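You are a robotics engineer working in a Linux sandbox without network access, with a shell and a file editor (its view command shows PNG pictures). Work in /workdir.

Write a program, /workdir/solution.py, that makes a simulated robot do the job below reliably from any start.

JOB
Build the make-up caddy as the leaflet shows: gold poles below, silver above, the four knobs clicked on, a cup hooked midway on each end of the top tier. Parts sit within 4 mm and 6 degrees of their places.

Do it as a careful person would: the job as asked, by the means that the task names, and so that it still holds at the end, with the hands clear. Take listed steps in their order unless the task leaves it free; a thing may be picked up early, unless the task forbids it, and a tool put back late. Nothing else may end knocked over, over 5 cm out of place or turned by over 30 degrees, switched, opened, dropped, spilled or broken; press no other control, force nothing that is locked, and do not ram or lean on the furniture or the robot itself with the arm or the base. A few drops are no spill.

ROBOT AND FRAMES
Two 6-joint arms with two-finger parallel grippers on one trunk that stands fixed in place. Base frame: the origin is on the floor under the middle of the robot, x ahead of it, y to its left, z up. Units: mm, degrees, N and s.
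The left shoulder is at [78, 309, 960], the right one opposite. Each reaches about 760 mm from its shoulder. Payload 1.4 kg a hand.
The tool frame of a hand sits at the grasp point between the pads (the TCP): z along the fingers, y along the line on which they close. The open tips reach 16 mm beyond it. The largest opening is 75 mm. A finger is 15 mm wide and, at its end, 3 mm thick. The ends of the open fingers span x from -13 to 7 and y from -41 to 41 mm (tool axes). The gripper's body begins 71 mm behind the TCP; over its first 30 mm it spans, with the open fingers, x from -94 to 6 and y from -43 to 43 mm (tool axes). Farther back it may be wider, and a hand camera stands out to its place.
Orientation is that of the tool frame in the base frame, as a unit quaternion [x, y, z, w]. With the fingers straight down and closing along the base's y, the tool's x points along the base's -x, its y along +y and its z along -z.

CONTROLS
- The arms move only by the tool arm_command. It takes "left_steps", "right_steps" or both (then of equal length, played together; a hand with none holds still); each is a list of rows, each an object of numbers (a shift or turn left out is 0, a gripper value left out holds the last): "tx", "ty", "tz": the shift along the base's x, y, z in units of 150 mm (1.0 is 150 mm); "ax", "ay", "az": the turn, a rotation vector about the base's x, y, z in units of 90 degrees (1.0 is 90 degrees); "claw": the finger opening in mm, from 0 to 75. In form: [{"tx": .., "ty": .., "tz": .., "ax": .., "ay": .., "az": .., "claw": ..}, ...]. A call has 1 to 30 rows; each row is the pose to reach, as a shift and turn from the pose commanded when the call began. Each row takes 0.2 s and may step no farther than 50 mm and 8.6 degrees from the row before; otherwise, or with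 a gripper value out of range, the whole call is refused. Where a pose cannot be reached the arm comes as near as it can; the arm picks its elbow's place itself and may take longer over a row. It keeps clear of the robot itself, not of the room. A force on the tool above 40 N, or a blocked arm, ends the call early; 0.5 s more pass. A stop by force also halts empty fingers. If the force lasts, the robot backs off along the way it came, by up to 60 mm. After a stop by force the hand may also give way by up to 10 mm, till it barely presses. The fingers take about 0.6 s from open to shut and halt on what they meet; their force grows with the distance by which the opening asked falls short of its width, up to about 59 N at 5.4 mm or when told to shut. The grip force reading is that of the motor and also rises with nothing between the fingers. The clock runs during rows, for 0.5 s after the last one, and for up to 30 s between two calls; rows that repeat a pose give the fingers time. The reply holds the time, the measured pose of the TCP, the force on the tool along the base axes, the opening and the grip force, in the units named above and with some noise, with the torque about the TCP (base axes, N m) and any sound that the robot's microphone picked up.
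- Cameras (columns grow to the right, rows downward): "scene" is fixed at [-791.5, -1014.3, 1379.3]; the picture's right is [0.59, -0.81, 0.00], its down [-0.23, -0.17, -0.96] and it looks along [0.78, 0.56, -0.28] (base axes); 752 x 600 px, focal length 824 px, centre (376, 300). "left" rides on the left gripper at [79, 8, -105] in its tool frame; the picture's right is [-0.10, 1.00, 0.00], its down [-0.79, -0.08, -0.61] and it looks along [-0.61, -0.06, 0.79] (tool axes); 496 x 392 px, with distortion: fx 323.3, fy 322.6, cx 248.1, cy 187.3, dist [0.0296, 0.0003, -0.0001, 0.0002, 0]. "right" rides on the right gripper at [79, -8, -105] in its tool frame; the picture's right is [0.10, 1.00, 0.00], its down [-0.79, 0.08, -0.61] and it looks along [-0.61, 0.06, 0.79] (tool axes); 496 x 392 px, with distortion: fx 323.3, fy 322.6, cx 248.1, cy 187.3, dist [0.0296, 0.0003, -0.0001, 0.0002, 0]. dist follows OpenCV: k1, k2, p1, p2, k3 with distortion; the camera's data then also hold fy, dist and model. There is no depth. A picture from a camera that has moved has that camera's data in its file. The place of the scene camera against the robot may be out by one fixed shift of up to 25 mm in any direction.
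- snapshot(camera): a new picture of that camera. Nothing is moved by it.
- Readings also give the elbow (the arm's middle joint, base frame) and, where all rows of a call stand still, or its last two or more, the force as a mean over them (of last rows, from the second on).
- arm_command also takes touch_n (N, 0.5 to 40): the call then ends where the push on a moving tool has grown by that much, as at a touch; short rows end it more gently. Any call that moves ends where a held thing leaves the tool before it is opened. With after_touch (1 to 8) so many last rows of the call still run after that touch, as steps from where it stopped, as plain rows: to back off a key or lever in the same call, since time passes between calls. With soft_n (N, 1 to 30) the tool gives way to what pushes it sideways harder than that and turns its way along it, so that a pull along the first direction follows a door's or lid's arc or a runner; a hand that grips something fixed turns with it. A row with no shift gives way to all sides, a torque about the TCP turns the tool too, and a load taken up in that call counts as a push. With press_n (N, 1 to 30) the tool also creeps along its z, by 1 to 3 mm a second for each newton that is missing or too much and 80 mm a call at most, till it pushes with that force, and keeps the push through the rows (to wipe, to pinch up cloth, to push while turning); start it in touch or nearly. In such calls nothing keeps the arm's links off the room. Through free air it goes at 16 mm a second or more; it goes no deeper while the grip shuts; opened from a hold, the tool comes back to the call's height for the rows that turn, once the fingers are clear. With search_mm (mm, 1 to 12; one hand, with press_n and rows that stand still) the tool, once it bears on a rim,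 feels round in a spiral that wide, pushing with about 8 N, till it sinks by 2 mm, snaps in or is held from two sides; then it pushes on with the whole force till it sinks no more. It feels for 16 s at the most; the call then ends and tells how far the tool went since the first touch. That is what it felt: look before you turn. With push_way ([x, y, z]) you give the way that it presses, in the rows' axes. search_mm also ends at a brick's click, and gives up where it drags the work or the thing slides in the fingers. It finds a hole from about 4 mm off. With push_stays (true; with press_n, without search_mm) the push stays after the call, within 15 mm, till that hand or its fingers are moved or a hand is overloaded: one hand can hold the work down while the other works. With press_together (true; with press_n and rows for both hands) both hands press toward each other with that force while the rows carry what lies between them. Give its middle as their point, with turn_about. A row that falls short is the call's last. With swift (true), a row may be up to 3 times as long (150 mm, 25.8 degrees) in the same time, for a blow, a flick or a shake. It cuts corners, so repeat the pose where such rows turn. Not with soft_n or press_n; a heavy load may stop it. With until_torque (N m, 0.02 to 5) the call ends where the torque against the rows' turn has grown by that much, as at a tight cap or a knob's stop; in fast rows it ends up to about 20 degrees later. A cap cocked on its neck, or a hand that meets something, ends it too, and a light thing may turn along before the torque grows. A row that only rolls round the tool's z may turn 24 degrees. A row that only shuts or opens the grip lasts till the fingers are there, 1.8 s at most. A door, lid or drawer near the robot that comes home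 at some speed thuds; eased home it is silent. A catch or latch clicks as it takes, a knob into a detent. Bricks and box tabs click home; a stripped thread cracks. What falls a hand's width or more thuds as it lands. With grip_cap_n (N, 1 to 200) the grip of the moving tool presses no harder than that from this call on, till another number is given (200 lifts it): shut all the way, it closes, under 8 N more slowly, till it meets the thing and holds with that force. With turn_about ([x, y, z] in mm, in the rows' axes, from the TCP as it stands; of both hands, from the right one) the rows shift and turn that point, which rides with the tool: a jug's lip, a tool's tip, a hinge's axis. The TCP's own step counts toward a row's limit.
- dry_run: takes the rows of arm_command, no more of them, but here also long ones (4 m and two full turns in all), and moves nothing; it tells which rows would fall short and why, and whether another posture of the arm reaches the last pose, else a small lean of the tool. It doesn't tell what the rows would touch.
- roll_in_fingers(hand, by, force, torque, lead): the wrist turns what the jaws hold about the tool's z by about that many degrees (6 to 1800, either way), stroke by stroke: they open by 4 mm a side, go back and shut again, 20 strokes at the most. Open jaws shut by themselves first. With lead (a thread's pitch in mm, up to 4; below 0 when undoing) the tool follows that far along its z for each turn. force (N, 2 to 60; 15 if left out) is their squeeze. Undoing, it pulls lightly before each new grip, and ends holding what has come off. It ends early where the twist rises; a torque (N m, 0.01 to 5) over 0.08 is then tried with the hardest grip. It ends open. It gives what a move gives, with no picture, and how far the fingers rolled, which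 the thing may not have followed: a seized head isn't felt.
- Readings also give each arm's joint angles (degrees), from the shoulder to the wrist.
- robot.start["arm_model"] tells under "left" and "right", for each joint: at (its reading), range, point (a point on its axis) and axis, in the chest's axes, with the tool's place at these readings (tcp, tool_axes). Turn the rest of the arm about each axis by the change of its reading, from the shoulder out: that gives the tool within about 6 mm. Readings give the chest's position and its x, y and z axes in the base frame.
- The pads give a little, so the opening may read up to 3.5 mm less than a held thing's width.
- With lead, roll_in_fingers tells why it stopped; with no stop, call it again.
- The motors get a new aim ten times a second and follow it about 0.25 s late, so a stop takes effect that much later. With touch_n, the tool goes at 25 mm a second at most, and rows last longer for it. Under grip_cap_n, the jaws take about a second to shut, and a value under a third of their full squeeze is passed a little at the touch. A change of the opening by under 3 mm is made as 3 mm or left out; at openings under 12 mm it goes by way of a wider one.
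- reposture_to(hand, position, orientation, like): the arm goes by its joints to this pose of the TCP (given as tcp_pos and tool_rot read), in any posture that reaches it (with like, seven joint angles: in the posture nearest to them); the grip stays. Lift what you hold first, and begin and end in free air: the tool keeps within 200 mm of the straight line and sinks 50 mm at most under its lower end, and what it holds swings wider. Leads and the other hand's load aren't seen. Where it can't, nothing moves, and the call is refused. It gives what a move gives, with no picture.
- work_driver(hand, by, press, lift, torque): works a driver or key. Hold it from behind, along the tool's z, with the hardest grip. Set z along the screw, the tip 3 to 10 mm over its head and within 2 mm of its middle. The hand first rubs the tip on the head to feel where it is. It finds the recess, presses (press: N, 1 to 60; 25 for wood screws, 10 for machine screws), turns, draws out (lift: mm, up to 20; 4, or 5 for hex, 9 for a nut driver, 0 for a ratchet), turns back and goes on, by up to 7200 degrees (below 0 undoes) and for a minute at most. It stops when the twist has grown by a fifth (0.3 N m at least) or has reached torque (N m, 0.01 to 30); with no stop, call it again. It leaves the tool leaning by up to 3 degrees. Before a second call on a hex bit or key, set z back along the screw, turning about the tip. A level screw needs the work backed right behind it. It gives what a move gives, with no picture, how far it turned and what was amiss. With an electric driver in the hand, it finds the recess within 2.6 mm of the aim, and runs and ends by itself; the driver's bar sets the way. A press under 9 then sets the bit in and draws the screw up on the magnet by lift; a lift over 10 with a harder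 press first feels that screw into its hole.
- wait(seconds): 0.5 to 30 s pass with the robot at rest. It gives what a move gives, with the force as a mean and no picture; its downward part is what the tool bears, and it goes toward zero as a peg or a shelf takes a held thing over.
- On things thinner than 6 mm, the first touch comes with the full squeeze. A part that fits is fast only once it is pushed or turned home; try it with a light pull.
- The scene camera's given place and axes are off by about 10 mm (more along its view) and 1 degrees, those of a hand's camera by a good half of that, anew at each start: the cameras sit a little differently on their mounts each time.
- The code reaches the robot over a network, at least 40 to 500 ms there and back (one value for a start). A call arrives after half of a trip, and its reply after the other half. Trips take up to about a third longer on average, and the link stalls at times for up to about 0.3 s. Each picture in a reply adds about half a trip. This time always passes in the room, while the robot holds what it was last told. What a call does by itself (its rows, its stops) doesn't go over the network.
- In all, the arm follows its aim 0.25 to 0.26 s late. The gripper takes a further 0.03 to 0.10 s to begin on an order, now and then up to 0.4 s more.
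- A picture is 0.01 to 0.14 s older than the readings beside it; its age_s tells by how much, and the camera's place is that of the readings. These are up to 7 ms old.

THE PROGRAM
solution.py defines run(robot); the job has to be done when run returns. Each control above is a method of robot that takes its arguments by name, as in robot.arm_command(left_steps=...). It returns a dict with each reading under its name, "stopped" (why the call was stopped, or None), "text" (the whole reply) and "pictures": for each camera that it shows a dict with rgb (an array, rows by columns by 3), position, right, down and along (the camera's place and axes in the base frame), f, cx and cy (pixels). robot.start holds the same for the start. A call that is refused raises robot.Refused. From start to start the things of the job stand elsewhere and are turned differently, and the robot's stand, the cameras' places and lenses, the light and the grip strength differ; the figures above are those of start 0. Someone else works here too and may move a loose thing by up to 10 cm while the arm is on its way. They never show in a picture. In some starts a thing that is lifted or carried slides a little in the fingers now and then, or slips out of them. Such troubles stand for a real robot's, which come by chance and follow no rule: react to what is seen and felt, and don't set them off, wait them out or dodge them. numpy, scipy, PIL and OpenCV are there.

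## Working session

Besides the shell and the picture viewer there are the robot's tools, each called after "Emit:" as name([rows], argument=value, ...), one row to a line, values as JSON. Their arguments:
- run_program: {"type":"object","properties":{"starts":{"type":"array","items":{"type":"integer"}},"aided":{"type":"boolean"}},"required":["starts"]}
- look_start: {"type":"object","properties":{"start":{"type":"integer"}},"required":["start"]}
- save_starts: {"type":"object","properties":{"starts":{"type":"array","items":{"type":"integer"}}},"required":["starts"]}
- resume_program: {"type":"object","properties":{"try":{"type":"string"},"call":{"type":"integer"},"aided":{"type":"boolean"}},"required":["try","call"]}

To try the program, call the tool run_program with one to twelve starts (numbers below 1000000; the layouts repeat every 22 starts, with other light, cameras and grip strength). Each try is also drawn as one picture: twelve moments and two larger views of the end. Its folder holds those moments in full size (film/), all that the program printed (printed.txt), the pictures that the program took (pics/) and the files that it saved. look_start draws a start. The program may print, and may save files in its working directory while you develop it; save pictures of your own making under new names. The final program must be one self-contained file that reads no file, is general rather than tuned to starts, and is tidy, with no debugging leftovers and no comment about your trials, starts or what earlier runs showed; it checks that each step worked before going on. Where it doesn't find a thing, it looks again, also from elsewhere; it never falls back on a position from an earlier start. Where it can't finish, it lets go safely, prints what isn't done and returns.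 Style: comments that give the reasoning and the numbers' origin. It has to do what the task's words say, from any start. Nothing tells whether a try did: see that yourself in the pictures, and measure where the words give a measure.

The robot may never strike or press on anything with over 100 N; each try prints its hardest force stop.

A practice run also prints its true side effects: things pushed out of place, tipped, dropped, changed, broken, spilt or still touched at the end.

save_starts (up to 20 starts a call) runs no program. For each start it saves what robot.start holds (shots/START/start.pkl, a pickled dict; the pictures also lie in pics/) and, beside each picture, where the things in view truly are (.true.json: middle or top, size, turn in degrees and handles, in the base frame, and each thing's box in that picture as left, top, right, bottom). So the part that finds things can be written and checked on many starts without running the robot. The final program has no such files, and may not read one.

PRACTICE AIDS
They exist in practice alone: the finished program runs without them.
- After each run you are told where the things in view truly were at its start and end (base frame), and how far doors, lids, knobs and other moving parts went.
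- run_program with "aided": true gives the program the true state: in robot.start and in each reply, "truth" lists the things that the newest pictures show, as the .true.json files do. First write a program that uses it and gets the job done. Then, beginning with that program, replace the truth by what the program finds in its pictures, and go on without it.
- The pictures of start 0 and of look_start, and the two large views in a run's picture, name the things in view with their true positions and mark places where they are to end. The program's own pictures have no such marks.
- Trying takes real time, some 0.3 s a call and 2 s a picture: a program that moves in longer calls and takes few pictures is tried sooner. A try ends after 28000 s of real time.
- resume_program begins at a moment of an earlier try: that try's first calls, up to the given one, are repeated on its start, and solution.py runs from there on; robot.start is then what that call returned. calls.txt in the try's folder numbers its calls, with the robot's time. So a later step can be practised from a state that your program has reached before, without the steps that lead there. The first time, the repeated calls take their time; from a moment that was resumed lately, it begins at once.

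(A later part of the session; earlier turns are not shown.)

View /workdir/tmp/m1.png

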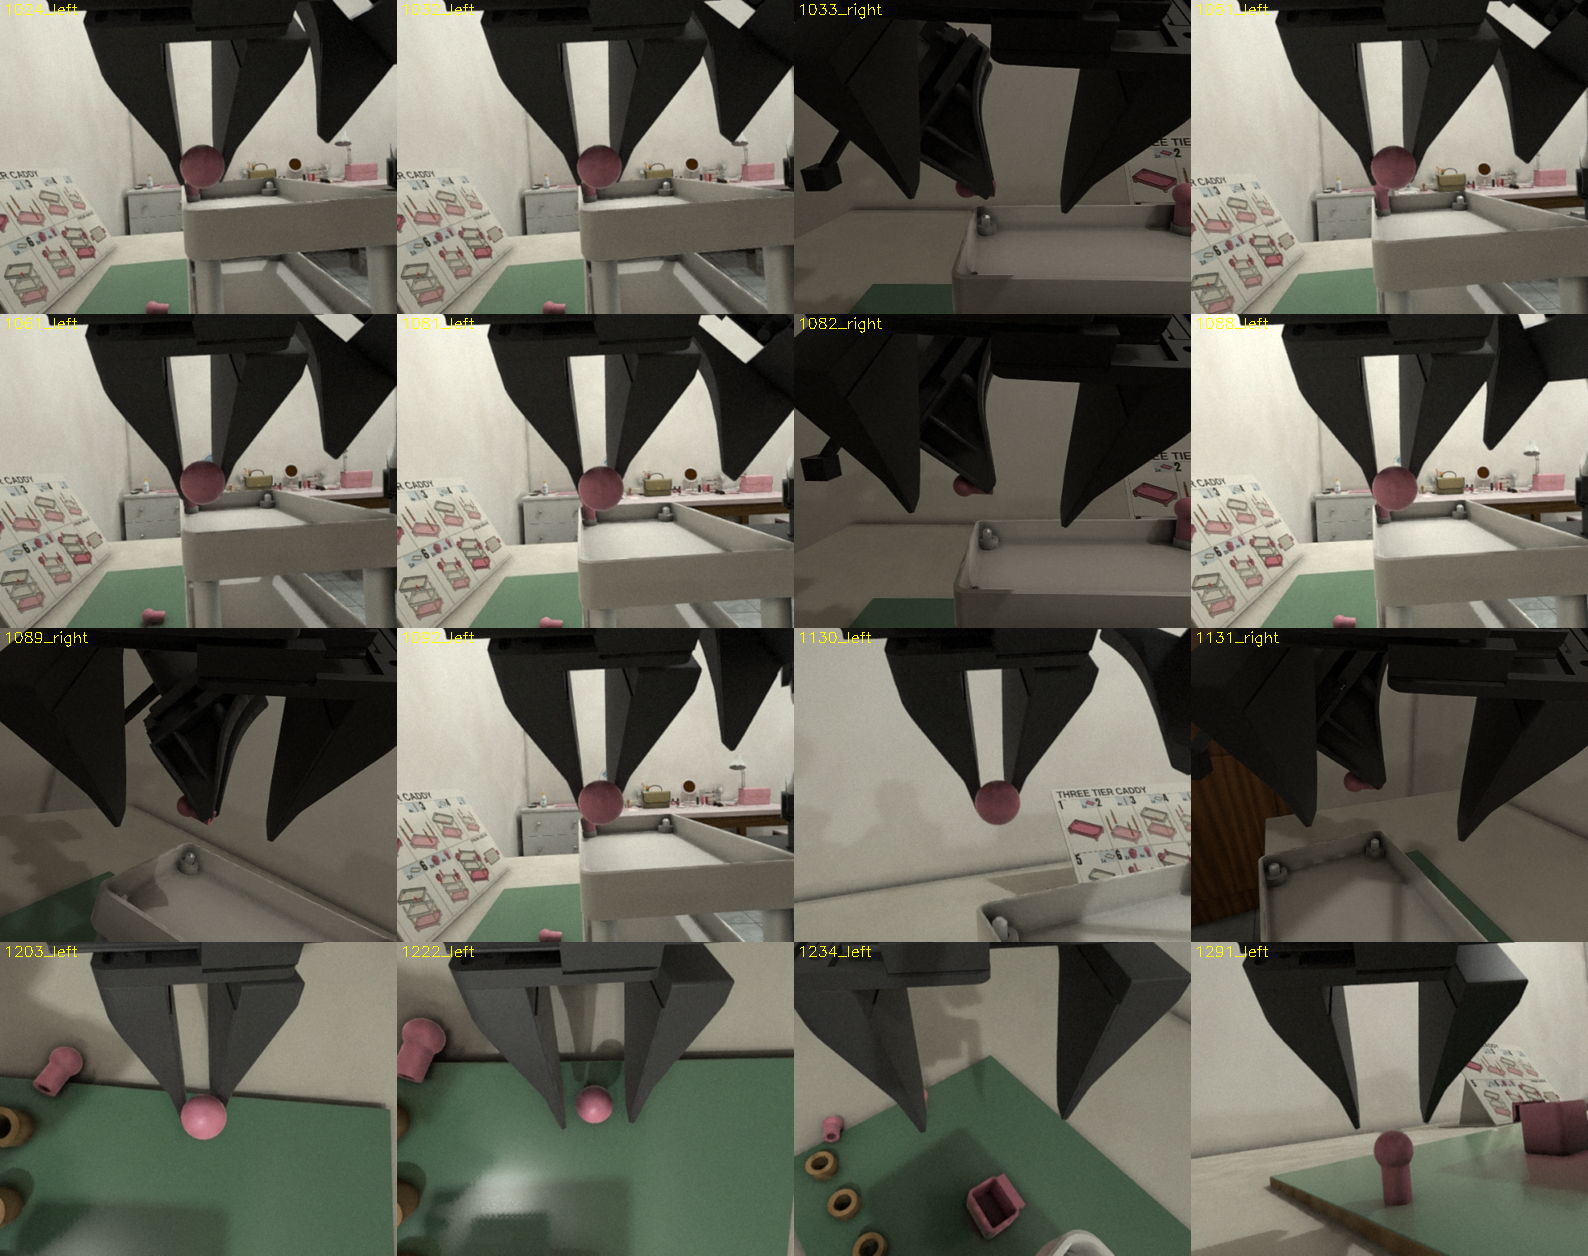

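View /workdir/tmp/m.png

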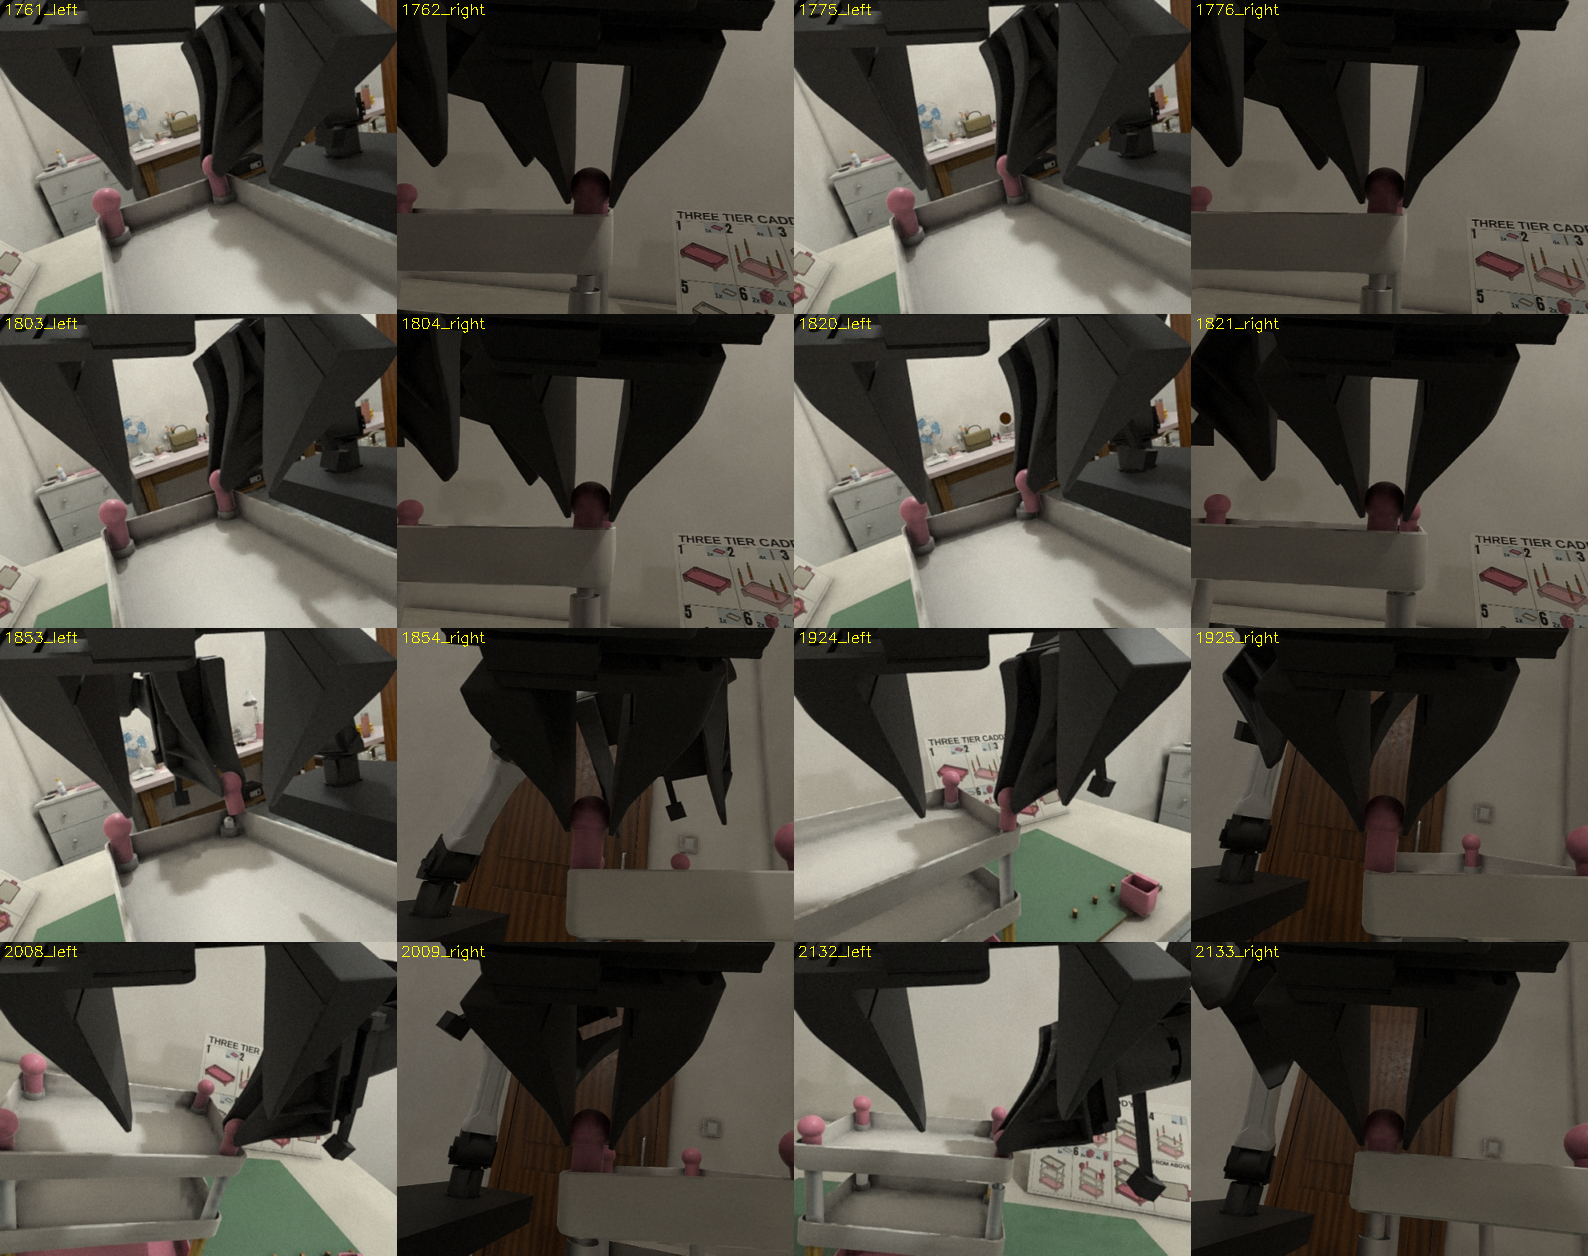

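```bash
cd /workdir/dev; wc -l src/*.py; cat src/90_job.py
```

```text
   180 src/10_geometry.py
   172 src/20_shapes.py
   105 src/30_filter.py
   252 src/40_vision.py
   208 src/50_finding.py
   102 src/60_arm.py
   340 src/70_planning.py
   440 src/80_bench.py
   608 src/90_job.py
  2407 total
# -------------------------------------------------------------------------------------- the job

# A place in the caddy: the leaflet's step, the part's kind, which place carries it, its pose on that
# carrier, and how far it slides from first touch to home.
Place = collections.namedtuple("Place", "name step kind carrier T depth")
TRIES = 8               # for each place
TIDY_BEFORE = "base", "gold pole 1", "silver pole 1", "upper tier"      # each time, some part has made way
# How far out a cup keeps at these heights: its bottom passes well outside the tier's rim, its 6 mm slot
# comes down over the middle of the 2 mm wall, and only then does it go up against the wall.
CUP_WAY = (5, 9, 19, 25), (0, 2, 2, 9)


def caddy_places():
    """In the leaflet's order. The base will stand with its +y side away from the robot; the corners
    on that side come first, as the near poles would be in the way of the hand."""
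    def corners(step, kind, carrier, z, depth):
        return [Place(f"{kind.name} {k}", step, kind, carrier, shift(*xy, z), depth) for k, xy in enumerate(CORNERS, 1)]

    gold_pin, silver_pin = GOLD_TIP - GOLD_SHOULDER, SILVER_TIP - SILVER_SHOULDER
    cup = shift(-TRAY_X - CUP_X, 0, TIER_RIM - CUP_RIM)     # against the wall, where it hangs upright
    places = [Place("base", 1, BASE, None, np.eye(4), 0),
              *corners(2, GOLD, "base", SOCKET_FLOOR, SOCKET_TOP - SOCKET_FLOOR),
              Place("lower tier", 3, TIER, "base", shift(z=SOCKET_FLOOR + GOLD_SHOULDER), gold_pin),
              *corners(4, SILVER, "lower tier", BOSS_TOP, gold_pin - BOSS_TOP),
              Place("upper tier", 5, TIER, "lower tier", shift(z=BOSS_TOP + SILVER_SHOULDER), silver_pin),
              *corners(6, KNOB, "upper tier", BOSS_TOP, silver_pin - BOSS_TOP),
              *(Place(f"cup {k + 1}", 6, CUP, "upper tier", turn(Z, 180 * k) @ cup, CUP_RIM - LIP_END) for k in (0, 1))]
    return {place.name: place for place in places}


PLACES = caddy_places()


def pose_in_caddy(place):
    return place.T if place.carrier is None else pose_in_caddy(PLACES[place.carrier]) @ place.T


def nearest_likeness(kind, T, wanted):
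    """The likeness of T that is turned most nearly like `wanted`."""
    if kind in (GOLD, SILVER, KNOB):
        M = inverse(T) @ wanted
        return T @ turn(Z, math.degrees(math.atan2(M[Y, X] - M[X, Y], M[X, X] + M[Y, Y])))
    return max(likenesses(kind, T), key=lambda L: np.trace(L[:3, :3].T @ wanted[:3, :3]))


def miss(thing, goal):
    """The step from the goal to where the thing is."""
    return step_between(goal, nearest_likeness(thing.kind, thing.T, goal))


class Builder(Bench):
    def __init__(self, robot):
        super().__init__(robot)
        self.filled = {}                        # place name -> the part in it
        self.failures = collections.Counter()   # by place name
        self.patience, self.site = PATIENCE, None
        self.setbacks = 0                       # how often the present step has failed before
        self.picked_at = {}                     # part -> the pose from which it was last taken
        self.raked = False                      # whether a part has been drawn nearer since the last tidying

    @property
    def whim(self):
        """How much chance goes into the choices, lest a failure repeat itself."""
        return 0.02 + 0.4 * self.setbacks

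    def loose(self, *kinds):
        return [part for part in self.parts if part in self.known and part not in self.filled.values()
                and (part.kind in kinds or not kinds)]

    def goal(self, place):
        return self.site if place.carrier is None else self.filled[place.carrier].T @ place.T

    def future_clouds(self, goal=None):
        """Points on the parts that the caddy is still to get, but for the one that goes to the goal."""
        site = self.base.T if self.filled else self.site
        poses = [(site @ pose_in_caddy(place), place.kind) for place in PLACES.values() if place.name not in self.filled]
        return [apply(T, kind.skin[::2]) for T, kind in poses if goal is None or norm((T - goal)[:3, 3]) > 10]

    def sits(self, thing, place):
        """The task allows 4 mm and 6 degrees."""
        off = miss(thing, self.goal(place))
        return norm(thing.middle - apply(self.goal(place), thing.kind.shape.middle)) < 3.5 and norm(off[3:]) < 5.5

    # ---------------------------------------------------------------------------------- handling

    def approach(self, arm, tool, height, opening):
        """Takes the hand to a height above a pose of the tool; from there it will go straight down and up."""
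        self.make_room(arm, [arm.joints_for(tool)], opening)
        if not self.travel(arm, arm.joints_for(shift(z=height) @ tool), None if self.held_by(arm) else opening):
            raise Trouble(f"there is no free way for the {arm.name} arm")
        arm.opening, arm.way_up = opening, tool[Z, 3] + height

    def rise(self, arm):
        self.servo(arm, shift(z=arm.way_up - arm.T[Z, 3]) @ arm.T, 4)
        arm.way_up = None

    def pick(self, move):
        arm, thing, grasp = move.arm, move.thing, move.grasp
        if thing.parent is arm:
            return

        def start():
            return nearest_likeness(thing.kind, thing.T, move.start) @ grasp.swing

        self.approach(arm, start() @ grasp.T, HOVER[thing.kind], grasp.opening)
        thing.loosen((1.5, 1.5, 0.2), (0.3, 0.3, 1.5))
        for height, tolerance in ((22, 2), (0, 0.9)):
            self.look([arm], thing, least=max(GONE, 0.45 - 0.08 * self.setbacks))
            self.suspect = thing.middle
            note("  pick", thing.kind.name, miss(thing, move.start))
            if norm(miss(thing, move.start)[:3]) > 8:
                raise Trouble(f"the {thing.kind.name} has moved")
            self.servo(arm, shift(z=height) @ start() @ grasp.T, tolerance, 2 if height else 8)
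        note("  at", step_between(arm.T, start() @ grasp.T), arm.force)
        if norm(step_between(arm.T, start() @ grasp.T)[:3]) > 5:
            raise Trouble(f"the hand does not get down to the {thing.kind.name}")
        self.grip(arm, 0, 20 if grasp.width > 40 else 200)         # gently across the thin cup
        note("  width", arm.width, grasp.width)
        if not max(0.8, grasp.width - 4) < arm.width < grasp.width + 3:
            raise Trouble(f"the grip missed the {thing.kind.name}")
        self.suspect, self.picked_at[thing] = None, thing.T
        held = inverse(arm.T) @ start()
        held[Y, 3] -= (held @ grasp.T)[Y, 3]                        # the jaws have centred it
        thing.put(arm, arm.T @ held, (1.5, 0.5, 1.5), (1.5, 3, 1.5), arm.T @ shift(z=8))
        down = arm.T
        self.rise(arm)
        if thing.kind not in (BASE, TIER):
            self.look([arm], thing)
        elif self.settle([self.view(arm)], [thing])[thing] < 0.4:       # better put back than dropped on the way
            arm.way_up = arm.T[Z, 3]
            self.servo(arm, down, 3)
            self.lose(thing)
            raise Trouble(f"the {thing.kind.name} hangs badly in the fingers")
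        note("  held", untwist(thing.guess.T @ grasp.T), arm.width)

    def check_hold(self, move):
        """A part that has slid or swivelled in the fingers may need another plan."""
        thing, space = move.thing, self.space(without=move.thing)
        if grasp_costs(move.arm, space, thing.kind, [present_grasp(thing)], move.goal[None], slack=SLACK) == np.inf:
            raise Trouble(f"the {thing.kind.name} has shifted in the fingers")

    def release(self, arm, parent, T, *doubt):
        self.held_by(arm).put(parent, T, *doubt)
        self.grip(arm, arm.opening)
        self.rise(arm)

    def steer(self, arm, T, ahead):
        """Moves the command by the step from the real tool to T, and on by another step."""
        step = ahead + step_between(arm.reading, arm.reading_for(T))
        arm.sent = stepped(arm.sent, step)
        self.shift_by(arm, step, 3)
        note("  push", step_between(T, arm.T), arm.T[Z, 3], arm.force, arm.reading[Z, 3] - arm.sent[Z, 3], self.heard)

    def lower(self, arm, tool, height, lowest):
        """Goes down a line in steps till the held part bears. Gives the force that it then bears with.
        Friction alone accounts for about 3 N in the force reading and 4 mm of lag."""
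        arm.sent, idle = arm.reading, arm.force[Z]
        while arm.force[Z] - idle < 4.5 and arm.reading[Z, 3] - arm.sent[Z, 3] < 8 and height() > lowest:
            self.steer(arm, tool(height()), np.array([0, 0, -5, 0, 0, 0]))
        return arm.force[Z] - idle

    def ease(self, arm, T):
        """Takes the load off by sending the command back the way it came, to where the tool is at T."""
        back = step_between(arm.sent, arm.reading_for(T))
        count = math.ceil(max(norm(back[:3]) / 8, norm(back[3:]) / 3))
        self.command(arm, [stepped(arm.sent, back * (k + 1) / count) for k in range(count)], origin=arm.sent)

    def set_down(self, move):
        arm, thing = move.arm, move.thing

        def tool(height):
            return shift(z=height) @ move.goal @ inverse(thing.guess.T)

        self.check_hold(move)
        self.approach(arm, tool(0), HOVER[thing.kind], move.grasp.opening)
        self.shake(thing, 1.5)
        seen = self.settle([self.view(arm)], [thing])[thing] > GONE
        self.check_hold(move)
        if seen:
            self.servo(arm, tool(8), 1.5)
            self.shake(thing, 0.5)
            self.settle([self.view(arm)], [thing])
        self.lower(arm, tool, lambda: miss(thing, move.goal)[Z], 0.5)
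        note("  down", miss(thing, move.goal), arm.force)
        self.release(arm, self.mat, move.goal, (3, 3, 0.3), (0.5, 0.5, 8))
        self.look([arm], thing)
        note("  rests", miss(thing, move.goal))

    def rake(self, move, thing):
        """Draws a part that lies too far out toward the shoulder, with the foot of the held pole. The pole
        leans as little as its reach allows, lest it wedge the part. Where the part ends up is seen later."""
        arm, pole, space = move.arm, move.thing, self.space(without=thing)
        inward, points = unit((shoulder(arm.side) - thing.middle) * [1, 1, 0]), apply(thing.T, thing.kind.skin)
        # The foot comes down 9 mm beyond the part, and passes 5 mm above what that lies on.
        foot = thing.middle + inward * (((points - thing.middle) @ inward).min() - POLE_RADIUS - 9)
        foot[Z] = points[:, Z].min() + 5
        stroke = np.arange(15, 91, 15)[:, None] * inward
        ahead = points[::20] + stroke[:, None]
        stroke = stroke[np.minimum.accumulate((space.distance(ahead, 0.0) > 5) & (space.height(ahead) > -3)).all(1)]
        lean, spin = grid(range(0, 26, 5), range(0, 360, 10))
        poses = shift(*foot) @ turn(Z, math.degrees(math.atan2(inward[Y], inward[X]))) @ turn(Y, lean) @ turn(Z, spin)
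        costs = lean / 6 + sum(grasp_costs(arm, space, pole.kind, [present_grasp(pole)], shift(*step) @ poses)[:, 0]
                               for step in (np.zeros(3), *stroke[-1:]))
        note("  rake", thing.middle, len(stroke), costs.min(), lean[costs.argmin()], spin[costs.argmin()])
        if costs.min() == np.inf or len(stroke) < 2:
            return
        start, believed = poses[costs.argmin()], thing.middle
        self.approach(arm, start @ inverse(pole.guess.T), HOVER[pole.kind], move.grasp.opening)
        self.shake(pole, 1.5)
        thing.loosen((1.5, 1.5, 0.2), (0.3, 0.3, 1.5))
        self.look([arm], pole, thing)
        if norm(thing.middle - believed) > 12:
            raise Trouble(f"the {thing.kind.name} has moved")
        tool = shift(*thing.middle - believed) @ start @ inverse(pole.guess.T)
        self.lose(thing)
        self.raked = True
        for step in (np.zeros(3), *stroke):
            if not self.servo(arm, shift(*step) @ tool, 2, 3):
                break
            note("  stroke", step_between(shift(*step) @ tool, arm.T), arm.force)
        self.rise(arm)

    def watch(self, move, place, stay):
        """Sends the free hand to where it sees the joint from the side, clear of the worker's way down.
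        `stay` is what it is worth to spare it the journey."""
        worker, watcher, tool = move.arm, self.other(move.arm), move.goal @ inverse(move.thing.guess.T)
        # A press sends the command some 45 mm beyond the tool, and the robot keeps the arms apart there, too.
        way = worker.joints_for(shift(z=[0, HOVER[place.kind], -45 if place.kind is KNOB else -15]) @ tool)
        big = place.kind is TIER
        target = apply(move.goal, [[0, 0, 15 if big else place.depth + (25 if place.kind is CUP else 4)]])
        space = self.space().plus(*(arm_cloud(worker, q, move.grasp.opening, self.load(worker)) for q in way))
        q, cameras = viewpoints(watcher, space, target, (230, 330) if big else (150, 320), (-5, 50))
        q, cameras = np.r_[q, [watcher.q]], np.r_[cameras, [watcher.T @ watcher.mount.T]]
        seen = apply(inverse(cameras), target)[:, 0]
        toward, own = cameras[:, :3, 3] - target, (tool @ worker.mount.T)[:3, 3] - target[0]
        crossing = abs(cross(unit(toward * [1, 1, 0]), unit(own * [1, 1, 0]))[:, Z])
        free = line_of_sight(self.space().plus(arm_cloud(worker, way[0], worker.width)), cameras, target, 16)[:, 0]
        shown = watcher.lens.shows(watcher.lens.pixels(seen), seen[:, Z]) & (abs(unit(seen)[:, X]) < 0.3)
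        crowded = self.space(around=worker).clearance(watcher, q, 75) < 15      # the worker would have to make room
        merit = (crossing - norm(toward) / 300 - abs(unit(toward)[:, Z] - 0.5) - norm((q - watcher.q) * SWING) / 4000
                 + 2 * free + 3 * shown - 0.4 * crowded + RANDOM.uniform(0, self.whim / 3, len(q)))
        merit[-1] += stay - 9 * (space.clearance(watcher, watcher.q, watcher.width) < 15)
        note("  watch", merit.max() - 5, len(q), toward[merit.argmax()], crowded[merit.argmax()])
        for k in np.argsort(-merit)[:3]:
            if k == len(q) - 1 or self.travel(watcher, q[k], 75, polite=worker.way_up is None):
                break

    def look_at_joint(self, move, place):
        """One camera cannot tell depth, so the watcher goes elsewhere if it makes out too little."""
        watcher = self.other(move.arm)
        for again in range(3):
            if again:
                self.watch(move, place, -2)
            self.look(self.arms, move.thing, self.filled[place.carrier])
            theirs = [s for s in self.seen if s.view.chain[-1] is watcher.mount]
            on_part = math.prod(agreement(theirs, move.thing))      # how many points lie on edges
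            on_caddy = math.prod(agreement(theirs, *self.riders(self.base)))
            note("    watched", on_part, on_caddy)
< truncated lines 270-357 >
...not thing.seated:
            if place.kind is KNOB or not self.sits(thing, place):
                raise Trouble(f"the {thing.kind.name} does not sit right")
            self.seat(thing, place)

    def seat(self, thing, place):
        """The fits hold a part more exactly than a picture can tell; only a cup has play."""
        carrier = self.filled[place.carrier]
        thing.put(carrier, *((thing.T, 1, 1.5) if place.kind is CUP else (self.goal(place), 0.4, 0.4)))
        thing.seated, self.filled[place.name] = True, thing

    # ---------------------------------------------------------------------------------- planning

    def resting_spots(self, thing, space, count=90):
        """Free places on the mat, the roomiest of many random ones. A tier may hang over the edge."""
        kind, rest = thing.kind, resting_poses(thing.kind)[thing.kind in (GOLD, SILVER)]
        x, y, yaw = (RANDOM.uniform(-limit, limit, 2000) for limit in (MAT_X, MAT_Y, 180))
        spots = self.mat.T @ shift(x, y) @ turn(Z, yaw) @ rest
        spots = spots[spots[:, X, 3] < 580 + kind.shape.radius]
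        points = apply(spots, kind.skin[::len(kind.skin) // 100])
        spare = 35 if kind is TIER else -3
        on_mat = (abs(apply(inverse(self.mat.T), points)[..., :2]) < [MAT_X + spare, MAT_Y + spare]).all((1, 2))
        room = space.distance(points[on_mat], 15.0).min(1) + 15
        for tray in self.known:         # a flat part could lie inside a tray without being near its skin
            if tray.kind in (BASE, TIER) and tray is not thing:
                room[box_distance(spots[on_mat, :3, 3], tray.T, (TRAY_X, TRAY_Y, 50)) < 0] = 0
        order = np.argsort(-np.minimum(room, 25 if kind is TIER else 40), kind="stable")    # more room is of no use
        return spots[on_mat][order[:min(count, (room > 12).sum())]]

    def stopover(self, thing, goal):
        """The best move that puts a thing down somewhere, to be taken anew."""
        space = self.space(without=thing)
        later = space if thing is self.base else space.plus(*self.future_clouds(goal))
        spots = self.resting_spots(thing, later)
        if not len(spots):
            return Move(np.inf, thing, None, None, None, None)
        move = detour(self.arms, ways_to_hold(self.arms, thing, space, self.whim, True), thing, goal, spots, space,
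                      later if thing.kind in (KNOB, CUP) else space)
        return last_resort(thing, spots, space) if move.cost == np.inf and thing.parent in self.arms else move

    def put_aside(self, move):
        note(" detour", move.cost, move.arm and move.arm.name, move.arm and move.goal[:3, 3])
        if move.cost == np.inf:
            self.suspect = None if move.thing.parent in self.arms else move.thing.middle
            raise Trouble(f"no grasp brings the {move.thing.kind.name} to its place")
        self.pick(move)
        self.set_down(move)

    def fetch(self, things, goal, afresh):
        """Picks up the handiest of the things in a grasp that reaches the goal, if need be after stopovers.
        One that is in a hand already goes first; `afresh` has it put down and taken anew."""
        for thing in things:
            if thing.parent in self.arms:
                things = [thing]
                if afresh:
                    self.put_aside(self.stopover(thing, goal))
        for _ in range(4):
            moves = []
            for thing in things:
                space = self.space(without=thing)
                moves.append(direct_move(ways_to_hold(self.arms, thing, space, self.whim), thing, goal, space))
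            move = min(moves, key=lambda m: (m.cost, norm(m.thing.middle - goal[:3, 3])))
            note(" direct", [m.cost for m in moves], move.arm.name)
            stop = self.stopover(move.thing, goal) if move.cost > 6 else move      # 6: within mm of a limit
            if move.cost < stop.cost + 1:
                self.pick(move)
                return move
            self.put_aside(stop)
            things = [move.thing]
        raise Trouble(f"no grasp brings the {things[0].kind.name} to its place")

    def choose_site(self):
        """Where the caddy is to stand: across the robot's front, near enough for both arms, its feet
        on the mat, clear of poles, pegs and tiers, and with few small parts to clear away."""
        x, y = grid(np.arange(-100, 100, 5), np.arange(-60, 61, 5))
        sites = self.mat.T @ shift(x, y) @ turn(Z, -90)
        costs = abs(sites[:, X, 3] - 430) / 40 + abs(sites[:, Y, 3]) / 40
        feet = np.array([[x, y, 4] for x, y in CORNERS])
        for thing in self.known[1:]:
            points = apply(inverse(sites), apply(thing.T, thing.kind.skin[::len(thing.kind.skin) // 40 + 1]))
            if thing.kind is PEG:
                costs += 20 * (norm(points[:, :, None] - feet).min((1, 2)) < 14)
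            elif thing is not self.base and thing.parent not in self.arms:
                gap = norm(np.maximum(abs(points[..., :2]) - [TRAY_X, TRAY_Y], 0)).min(1)
                costs += 0.4 * (gap < 40) if thing.kind in (KNOB, CUP) else 20 * (gap < 8) + np.exp(-gap / 15)
        self.site = sites[costs.argmin()]
        note("site", self.site[:3, 3], costs.min())

    def too_far(self, thing):
        """Whether a part lies so far out that even on a bare table a hand would be at its very limits."""
        if min(norm((thing.middle - shoulder(side))[:2]) for side in SIDES.values()) < 650:
            return False
        ways = ways_to_hold(self.arms, thing, Space(self.mat.T, [], self.floor), makeshift=True)
        return min(costs.min() for _, _, costs, _, _ in ways) > 5

    def tidy(self):
        """Takes away the small parts that lie on the site, and those that the caddy would put out of reach."""
        caddy = self.future_clouds()
        for thing in sorted(self.loose(CUP, KNOB), key=lambda thing: thing.parent not in self.arms):
            ways = ways_to_hold(self.arms, thing, self.space(without=thing).plus(*caddy))
            cost = min(costs.min() for _, _, costs, _, _ in ways)
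            gap = box_distance(thing.middle, self.site, (TRAY_X, TRAY_Y, 50)) - thing.kind.shape.radius
            under = not self.filled and gap < 15
            note("prepare", thing.kind.name, thing.middle, under, cost)
            if under or cost > 4 or thing.parent in self.arms:
                goals = [self.site @ pose_in_caddy(place) for place in PLACES.values() if place.kind is thing.kind]
                move = self.stopover(thing, min(goals, key=lambda T: norm(T[:3, 3] - thing.middle)))
                if under or move.cost < np.inf:
                    self.put_aside(move)

    def fill(self, place):
        note("==", place.name)
        if not self.loose(place.kind):
            self.search(None)
        if not self.loose(place.kind):
            raise Trouble(f"no {place.kind.name} is to be found", PATIENCE / 6)
        if not any(thing.parent in self.arms for thing in self.loose(place.kind)):
            if place.kind is BASE:
                self.choose_site()
            if (place.name in TIDY_BEFORE or self.raked) and self.setbacks < TRIES / 2:
                self.tidy()
                self.raked = False
        # Under the press a knob slides in the pads and the wrist gives, so the fingers need room below.
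        goal = self.goal(place) @ shift(z=-2.5 * (place.kind is KNOB))
        move = self.fetch(self.loose(place.kind), goal, self.setbacks % 3 == 2)
        if place.kind in (GOLD, SILVER) and not self.setbacks:
            for thing in filter(self.too_far, self.loose(KNOB, CUP)):
                self.rake(move, thing)
        if place.kind is not BASE:
            return self.insert(move, place)
        self.set_down(move)
        off = miss(self.base, self.site)
        if norm(off[:3]) > 12 or norm(off[3:5]) > 2:
            raise Trouble("the base does not stand right")
        self.base.put(self.mat, nearest_likeness(BASE, self.base.T, self.site), (1, 1, 0.3), (0.2, 0.2, 0.5))
        self.filled[place.name] = self.base

    # -------------------------------------------------------------------------- checks and rescue

    def refind_caddy(self, views, area):
        """A caddy that has been shifted is found again by its topmost tray."""
        tray = [thing for thing in self.filled.values() if thing.kind in (BASE, TIER)][-1]
        if self.settle(views, [tray])[tray] < 0.45:
            rest = [thing for thing in self.known if not thing.rides_on(self.base)]
            starts = rough_poses(views, tray.kind, area, tray.T[Z, 3], rest, 2)
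            for T in itertools.islice(self.find(tray.kind, views, starts, rest), 1):
                x, y, _, _, _, yaw = step_between(tray.T, nearest_likeness(tray.kind, T, tray.T))
                moved = stepped(self.base.T, np.array([x, y, 0, 0, 0, yaw]))
                self.base.put(self.mat, moved, (3, 3, 0.5), (0.3, 0.3, 2))
                if len(self.filled) == 1:
                    self.filled.clear()

    def review(self, views, things):
        """Makes sure of the things. A part of the last step that sits badly becomes loose again, and a
        loose one that the pictures leave in doubt becomes missing. Gives the merits."""
        top = max((PLACES[name].step for name in self.filled), default=0)
        for thing in things:
            thing.loosen(*((1, 1.5) if thing.seated else (0.5, 0.5)))
        places, merits = {thing: PLACES[name] for name, thing in self.filled.items()}, self.settle(views, things)
        for thing, merit in merits.items():
            place = places.get(thing)
            note("  review", thing.kind.name, merit, place and miss(thing, self.goal(place)))
            if place and place.step == top and (merit < GONE or place.kind is CUP and not self.sits(thing, place)):
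                thing.seated, place = False, None
                del self.filled[places[thing].name]
            if not place and (merit < 0.49 or thing.kind is CUP):       # a cup fits fairly well any way round
                self.lose(thing)
        return merits

    def search(self, around):
        """Looks round a place where something was amiss, and all over the table if parts are still missing."""
        count, area = len(self.belief.guesses), self.ground(20, around, 170)
        things = [thing for thing in self.parts if thing in self.known and thing.parent not in self.arms
                  and (around is None or norm((thing.middle - around)[:2]) < 130 + thing.kind.shape.radius)]
        spots = np.concatenate([self.ground(35, around, 170)] + [thing.middle + 15 * BALL[:2] for thing in things])
        views = self.tour(spots, 12 if around is None else 6, (260, 420))
        if self.filled and self.base in things:
            self.refind_caddy(views, area)
        merits = self.review(views, things)
        hints = []
        for thing in self.missing():        # it may have dropped back where it came from, or into a place nearby
            goals = [self.goal(place) for place in PLACES.values() if place.kind is thing.kind
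                     and place.carrier in self.filled and place.name not in self.filled]
            poses = [T for T in goals if norm((T[:3, 3] - thing.middle)[:2]) < 60] + [thing.T]
            hints += [(thing.kind, T) for T in poses + ([self.picked_at[thing]] if thing in self.picked_at else [])]
        self.find_missing(views, area, hints)
        # Where nothing better has turned up, a doubtful pose is kept after all.
        self.known += [thing for thing in self.missing() if merits.get(thing, 0) > GONE + 0.1]
        self.belief.forget_from(count)
        self.suspect = None
        if self.missing() and around is not None:
            self.search(None)

    def recover(self):
        """After trouble: the hands come up, and what is in doubt is looked at."""
        for arm in self.arms:
            if arm.way_up is not None:
                if not self.held_by(arm):
                    self.grip(arm, arm.opening)
                self.rise(arm)
        if self.suspect is None:
            return
        # A part that fails again and again may be a chance match, so it has to stand up to rivals all over the table.
        doubted = [thing for thing in self.loose() if self.setbacks in (2, 4, 6) and thing.parent not in self.arms
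                   and norm(thing.middle - self.suspect) < 1]
        for thing in doubted:
            self.letdowns.append(thing.middle)
            self.lose(thing)
        self.search(None if doubted else self.suspect)

    def inspect(self):
        """Looks at the caddy from all round."""
        count, things = len(self.belief.guesses), list(self.filled.values())
        spots = np.concatenate([thing.middle + 10 * BALL[:2] for thing in things if thing.kind not in (BASE, TIER)])
        self.shake(self.base, 1)
        self.review(self.tour(spots, 4, (230, 330)), things)
        self.belief.forget_from(count)

    def next_place(self):
        """The first open place of the leaflet's current step that has not been given up."""
        places = [place for place in PLACES.values() if place.name not in self.filled]
        places = [place for place in places if place.step == places[0].step and self.failures[place.name] < TRIES]
        return places[0] if places and self.patience > 0 else None

    def attempt(self, name, action):
        self.setbacks = self.failures[name]
        try:
            self.recover()
            action()
        except (Trouble, self.robot.Refused, ValueError, cv2.error) as trouble:     # the last two: unusable pictures
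            print(f"{name}: {trouble}")
            note("TROUBLE", name, trouble)
            self.failures[name] += 1
            self.patience -= getattr(trouble, "weight", 1)

    def build(self):
        while self.floor > self.mat.T[Z, 3] and self.patience > 0:
            self.attempt("survey", self.survey)
        for _ in range(3):
            while place := self.next_place():
                self.attempt(place.name, lambda: self.next_place() is place and self.fill(place))
            if len(self.filled) > 1 and self.patience > 0:
                self.attempt("inspection", self.inspect)
            if not self.next_place():
                break

    def finish(self):
        """Puts down what a hand still holds and takes the hands clear."""
        for arm, _ in itertools.product(self.arms, range(3)):
            self.suspect = None
            if thing := self.held_by(arm):
                self.attempt("letting go", lambda: self.put_aside(self.stopover(thing, thing.T)))
        for arm in self.arms:
            self.suspect = None
            self.attempt("leaving", lambda: self.travel(arm, self.homes[arm]))


def run(robot):
    builder = Builder(robot)
    builder.build()
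    builder.finish()
    undone = [name for name in PLACES if name not in builder.filled]
    print("Not done: " + ", ".join(undone) if undone else "The caddy is built.")
```

```bash
cd /workdir/dev; cat src/50_finding.py
```

```text
# ------------------------------------------------------------------------------- finding parts

CELL = 2.0          # the overhead maps' mm per cell
CUBE_TURNS = np.array([pose(R, (0, 0, 0)) for R in Rotation.create_group("O").as_matrix()])


def colour_mask(view, colour):
    """Where the picture has a kind's colour. The limits lie midway between the kit's colours."""
    red, blue = view.chroma
    if colour is PINK:
        return (red > 0.2) & (blue > -0.07)
    if colour is GOLDEN:
        return (red > -0.15) & (blue < -0.5)
    return (red < -0.12) & (blue < -0.09)


def silhouette(view, thing):
    mask = np.zeros((view.height, view.width), np.uint8)
    seen = apply(inverse(view.T) @ thing.T, thing.kind.shape.points)
    if (seen[:, Z] > 20).sum() > 2:
        cv2.fillConvexPoly(mask, cv2.convexHull(view.pixels(seen[seen[:, Z] > 20]).round().astype(np.int32)), 1)
    return mask


def grown(mask, pixels):
    return cv2.dilate(mask, cv2.getStructuringElement(cv2.MORPH_ELLIPSE, (2 * pixels + 1,) * 2))


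def explained(view, kind, known):
    """Where the picture shows known things that could pass for this kind. A silver pole mirrors them all."""
    alike = [thing for thing in known if thing.kind.colour is kind.colour or kind is SILVER and thing.kind is not MAT]
    return grown(np.max([np.zeros_like(view.free_depth, np.uint8), *(silhouette(view, t) for t in alike)], 0), 3)


def standing_poles(views, cells, known):
    """A silver pole that stands leaves hardly a trace in any one level. So this gives for each cell of
    the floor how many more edges than by chance lie along the sides that a pole would show there."""
    total, count = 0, 0
    for view in views:
        to_camera, mask = inverse(view.T), explained(view, SILVER, known)
        across = unit(cross(view.T[:3, 3] - cells, np.eye(3)[Z]))
        for z, side in itertools.product(range(10, int(SILVER_TIP), 15), (1, -1)):
            radius = POLE_RADIUS if z < SILVER_SHOULDER else PIN_RADIUS
            seen = [apply(to_camera, cells + side * (radius + k) * across + [0, 0, z]) for k in (-1.5, 1.5)]
            pixels = [view.pixels(points) for points in seen]
            inside, outside = (sample(view.soft, p) for p in pixels)
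            strength = norm(inside - outside) / math.sqrt(3) / ((inside + outside).mean(-1) / 2 + 25)
            valid = view.shows(pixels[0], seen[0][..., Z]) & (sample(mask, pixels[0]) == 0)
            total, count = total + (np.minimum(strength / CLEAR, 1) - CHANCE) * valid, count + valid
    return total / (count + 20)


def overhead(views, kind, cells, known):
    """What the views show at these cells of a level plane, as a mean over the views. What really lies
    in the plane adds up; the rest smears out. For a coloured kind it is the share of views that show
    the colour. For the others it is the edges, as complex numbers that turn twice as fast as they do."""
    total, count = 0, 0
    for view in views:
        seen = apply(inverse(view.T), cells)
        pixels = view.pixels(seen)
        valid = view.shows(pixels, seen[..., Z]) & (sample(explained(view, kind, known), pixels) == 0)
        if kind.colour:
            value = sample(colour_mask(view, kind.colour).astype(np.float32), pixels)
        else:
            down, across = np.gradient(np.log(sample(view.rgb.mean(2), pixels) + 20))
            slope = down + 1j * across
            value = slope ** 2 / (abs(slope) ** 2 + 0.03 ** 2)
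        total, count = total + value * valid, count + valid
    return total / (count + 0.5)


def template(kind, T):
    """What `overhead` gives for a part at pose T above the origin."""
    half = int((kind.shape.radius + 14) / CELL)
    inside = np.zeros((2 * half + 1,) * 2, np.uint8)
    cells = apply(T, kind.shape.points)[:, [Y, X]] / CELL + half
    cv2.fillConvexPoly(inside, cv2.convexHull((cells * 16).astype(np.int32)), 1, shift=4)
    if kind.colour:
        ring = cv2.dilate(inside, np.ones((11, 11))) - cv2.dilate(inside, np.ones((3, 3)))
        return inside / inside.sum() - ring / ring.sum()
    down, across = np.gradient(cv2.GaussianBlur(inside.astype(float), (0, 0), 1.2))
    edges = (down + 1j * across) ** 2
    return edges / abs(edges).sum()


def resting_poses(kind):
    """The ways a part can rest on a level top, with its middle above the origin."""
    turns = [np.eye(4)]
    if kind in (GOLD, SILVER):
        turns.append(turn(Y, 90))
    if kind is KNOB:        # on its ball and the end of its stem
        turns.insert(0, turn(Y, 90 - math.degrees(math.asin((BALL_RADIUS - STEM_RADIUS) / BALL_HEIGHT))))
    if kind is CUP:
        turns += [turn(Y, -90), turn(X, 90), turn(X, -90), turn(Y, math.degrees(math.atan2(LIP_END, HOOK_X - CUP_X)))]
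    poses = []
    for T in turns:
        x, y, _ = apply(T, kind.shape.middle)
        poses.append(shift(-x, -y, 0 if kind is BASE else -apply(T, kind.shape.points)[:, Z].min()) @ T)
    return poses


def correlate(image, kernel):
    parts = (np.real, np.imag) if np.iscomplexobj(image) else (np.real,)
    return sum(cv2.filter2D(part(image).astype(np.float32), -1, part(kernel).astype(np.float32),
                            borderType=cv2.BORDER_CONSTANT) for part in parts)


def rough_poses(views, kind, area, floor, known, count):
    """Yields so many of the likeliest places of a part that rests on this floor, within the box round
    the area's points. Each comes as a list of poses to try."""
    xs, ys = (np.arange(area[:, axis].min(), area[:, axis].max(), CELL) for axis in (X, Y))
    rests, yaws = resting_poses(kind), np.arange(0, 180, 4 if kind in (BASE, TIER) else 10)
    cells = np.stack(np.meshgrid(xs, ys, [floor], indexing="ij"), -1)[:, :, 0]
    scores, best_yaws, maps = [], [], {}
    for rest in rests:
        heights = apply(rest, kind.shape.points)[:, Z]
        level = 8 * round((heights.max() if kind is TIER else (heights.min() + heights.max()) / 2) / 8)
        if level not in maps:
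            maps[level] = overhead(views, kind, cells + [0, 0, level], known) ** (3 if kind.colour else 1)
        by_yaw = np.array([correlate(maps[level], template(kind, turn(Z, yaw) @ rest)) for yaw in yaws])
        scores.append(by_yaw.max(0))
        best_yaws.append(yaws[by_yaw.argmax(0)])
    if kind is SILVER:
        scores[0] = standing_poles(views, cells + [0, 0, 2], known)
    # The maps tell little of which way round a small part lies; the outlines decide that.
    spins = range(0, 360, {CUP: 45, KNOB: 90, GOLD: 180, SILVER: 180}.get(kind, 360))
    best, gap = np.max(scores, 0), int(0.8 * kind.shape.radius / CELL)
    for _ in range(count):
        i, j = np.unravel_index(best.argmax(), best.shape)
        if best[i, j] < 0.05:
            return
        yield [shift(xs[i], ys[j], floor) @ turn(Z, yaw[i, j] + spin) @ rest
               for rest, score, yaw in zip(rests, scores, best_yaws) if score[i, j] > 0.6 * best[i, j]
               for spin in spins]
        best[max(i - gap, 0):i + gap + 1, max(j - gap, 0):j + gap + 1] = 0


def colour_agreement(views, thing, others, credit=0):
    """How well a thing's silhouette and the patch of its colour overlap, other things apart. Where
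    those leave little to judge by, it tends to the credit."""
    others = [other for other in others if other.kind in (BASE, CUP, KNOB, GOLD, SILVER)
              and norm(other.middle - thing.middle) < 130 + other.kind.shape.radius]
    shared = total = 0
    for view in views:
        inside = silhouette(view, thing)
        counted = (grown(inside, 6) > 0) & (view.free_depth > norm(thing.middle - view.T[:3, 3]))
        if not counted.any():
            continue
        for other in others:
            counted &= grown(silhouette(view, other), 2) == 0
        if credit:
            unjudged = 0.3 * inside[~counted].sum()
            shared, total = shared + credit * unjudged, total + unjudged
        coloured, inside = colour_mask(view, thing.kind.colour or GREEN)[counted], inside[counted] > 0
        if thing.kind.colour:
            shared, total = shared + (coloured & inside).sum(), total + (coloured | inside).sum()
        else:
            shared, total = shared + (~coloured & inside).sum(), total + inside.sum()
    return shared / max(total, 1) if thing.kind is not SILVER else 1      # silver mirrors the mat


def match(views, kind, T, known, covariance):
    """Fits a part from pose T on, with the cameras held nearly fixed. Gives (merit from 0 to 1, pose)."""
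    belief, middle, views = Belief(), shift(*kind.shape.middle), [copy.copy(view) for view in views]
    for view in views:
        view.chain = [view.T, Guess(belief, np.eye(4), spread(0.6, 0.1))]
    pivot = Thing(belief, kind, None, shift(*(T @ middle)[:3, 3]), covariance)
    thing = Thing(belief, kind, pivot, inverse(pivot.T) @ T, spread(0, 0))
    seen = fit(belief, views, known + [thing], [thing])
    share, count = agreement(seen, thing)
    if kind is SILVER and seen:
        # Any two long edges fit its sides, but they do so 20 mm farther on as well. A pole loses 0.12 or more there.
        here, *farther = sum(s.votes(shift(*np.outer(thing.T[:3, Z], (0, -20, 20)))) for s in seen) / count
        share *= np.interp(here - max(farther), (0, 0.12), (0.4, 1))
    for other in known:         # two things cannot be in one place, though a small one can lie in a tray
        sizes = kind.shape.radius, other.kind.shape.radius
        apart = min(0.6 * min(sizes), 70 if kind in (BASE, TIER) else 20)
        if sizes[1] < 1.5 * sizes[0] and norm(thing.middle - other.middle) < apart:
            return 0, thing.T
    return share * count / (count + (30 if kind is SILVER else 10)) * colour_agreement(views, thing, known), thing.T


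def best_match(views, kind, poses, known, covariance):
    """Tries all the poses on the four nearest views that show the place, and the best two on eight.
    A cup is nearly a cube, so its best pose is also tried in all the ways that a cube can be turned."""
    def distance(view):
        seen = apply(inverse(view.T) @ poses[0], kind.shape.middle)
        return norm(seen) + 1000 * (not view.shows(view.pixels(seen), seen[Z]))

    def ranked(starts, count, earlier=()):
        results = [*earlier, *(match(views[:count], kind, T, known, covariance) for T in starts)]
        return sorted(results, key=lambda result: -result[0])

    views, middle = sorted(views, key=distance), shift(*kind.shape.middle)
    results = ranked(poses, 4)
    if kind is CUP and results[0][0] > 0.25:
        results = ranked(results[0][1] @ middle @ CUBE_TURNS @ inverse(middle), 4, results)
    return ranked([T for _, T in results[:2]], 8)[0]


def rough_mat(views):
    """The mat lies about square to the robot; this finds the place that covers the most green."""
    xs, ys = np.arange(100, 1000, 10.0), np.arange(-800, 800, 10.0)
    cells = np.stack(np.meshgrid(xs, ys, [MAT_TOP], indexing="ij"), -1)[:, :, 0]
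    green = np.minimum(overhead(views, MAT, cells, []), 0.6).astype(np.float32)
    covered = cv2.boxFilter(green, -1, (int(MAT_Y / 5) + 1, int(MAT_X / 5) + 1), borderType=cv2.BORDER_CONSTANT)
    i, j = np.unravel_index(covered.argmax(), covered.shape)
    return shift(xs[i], ys[j], MAT_TOP) if covered.max() > 0.15 else None
```

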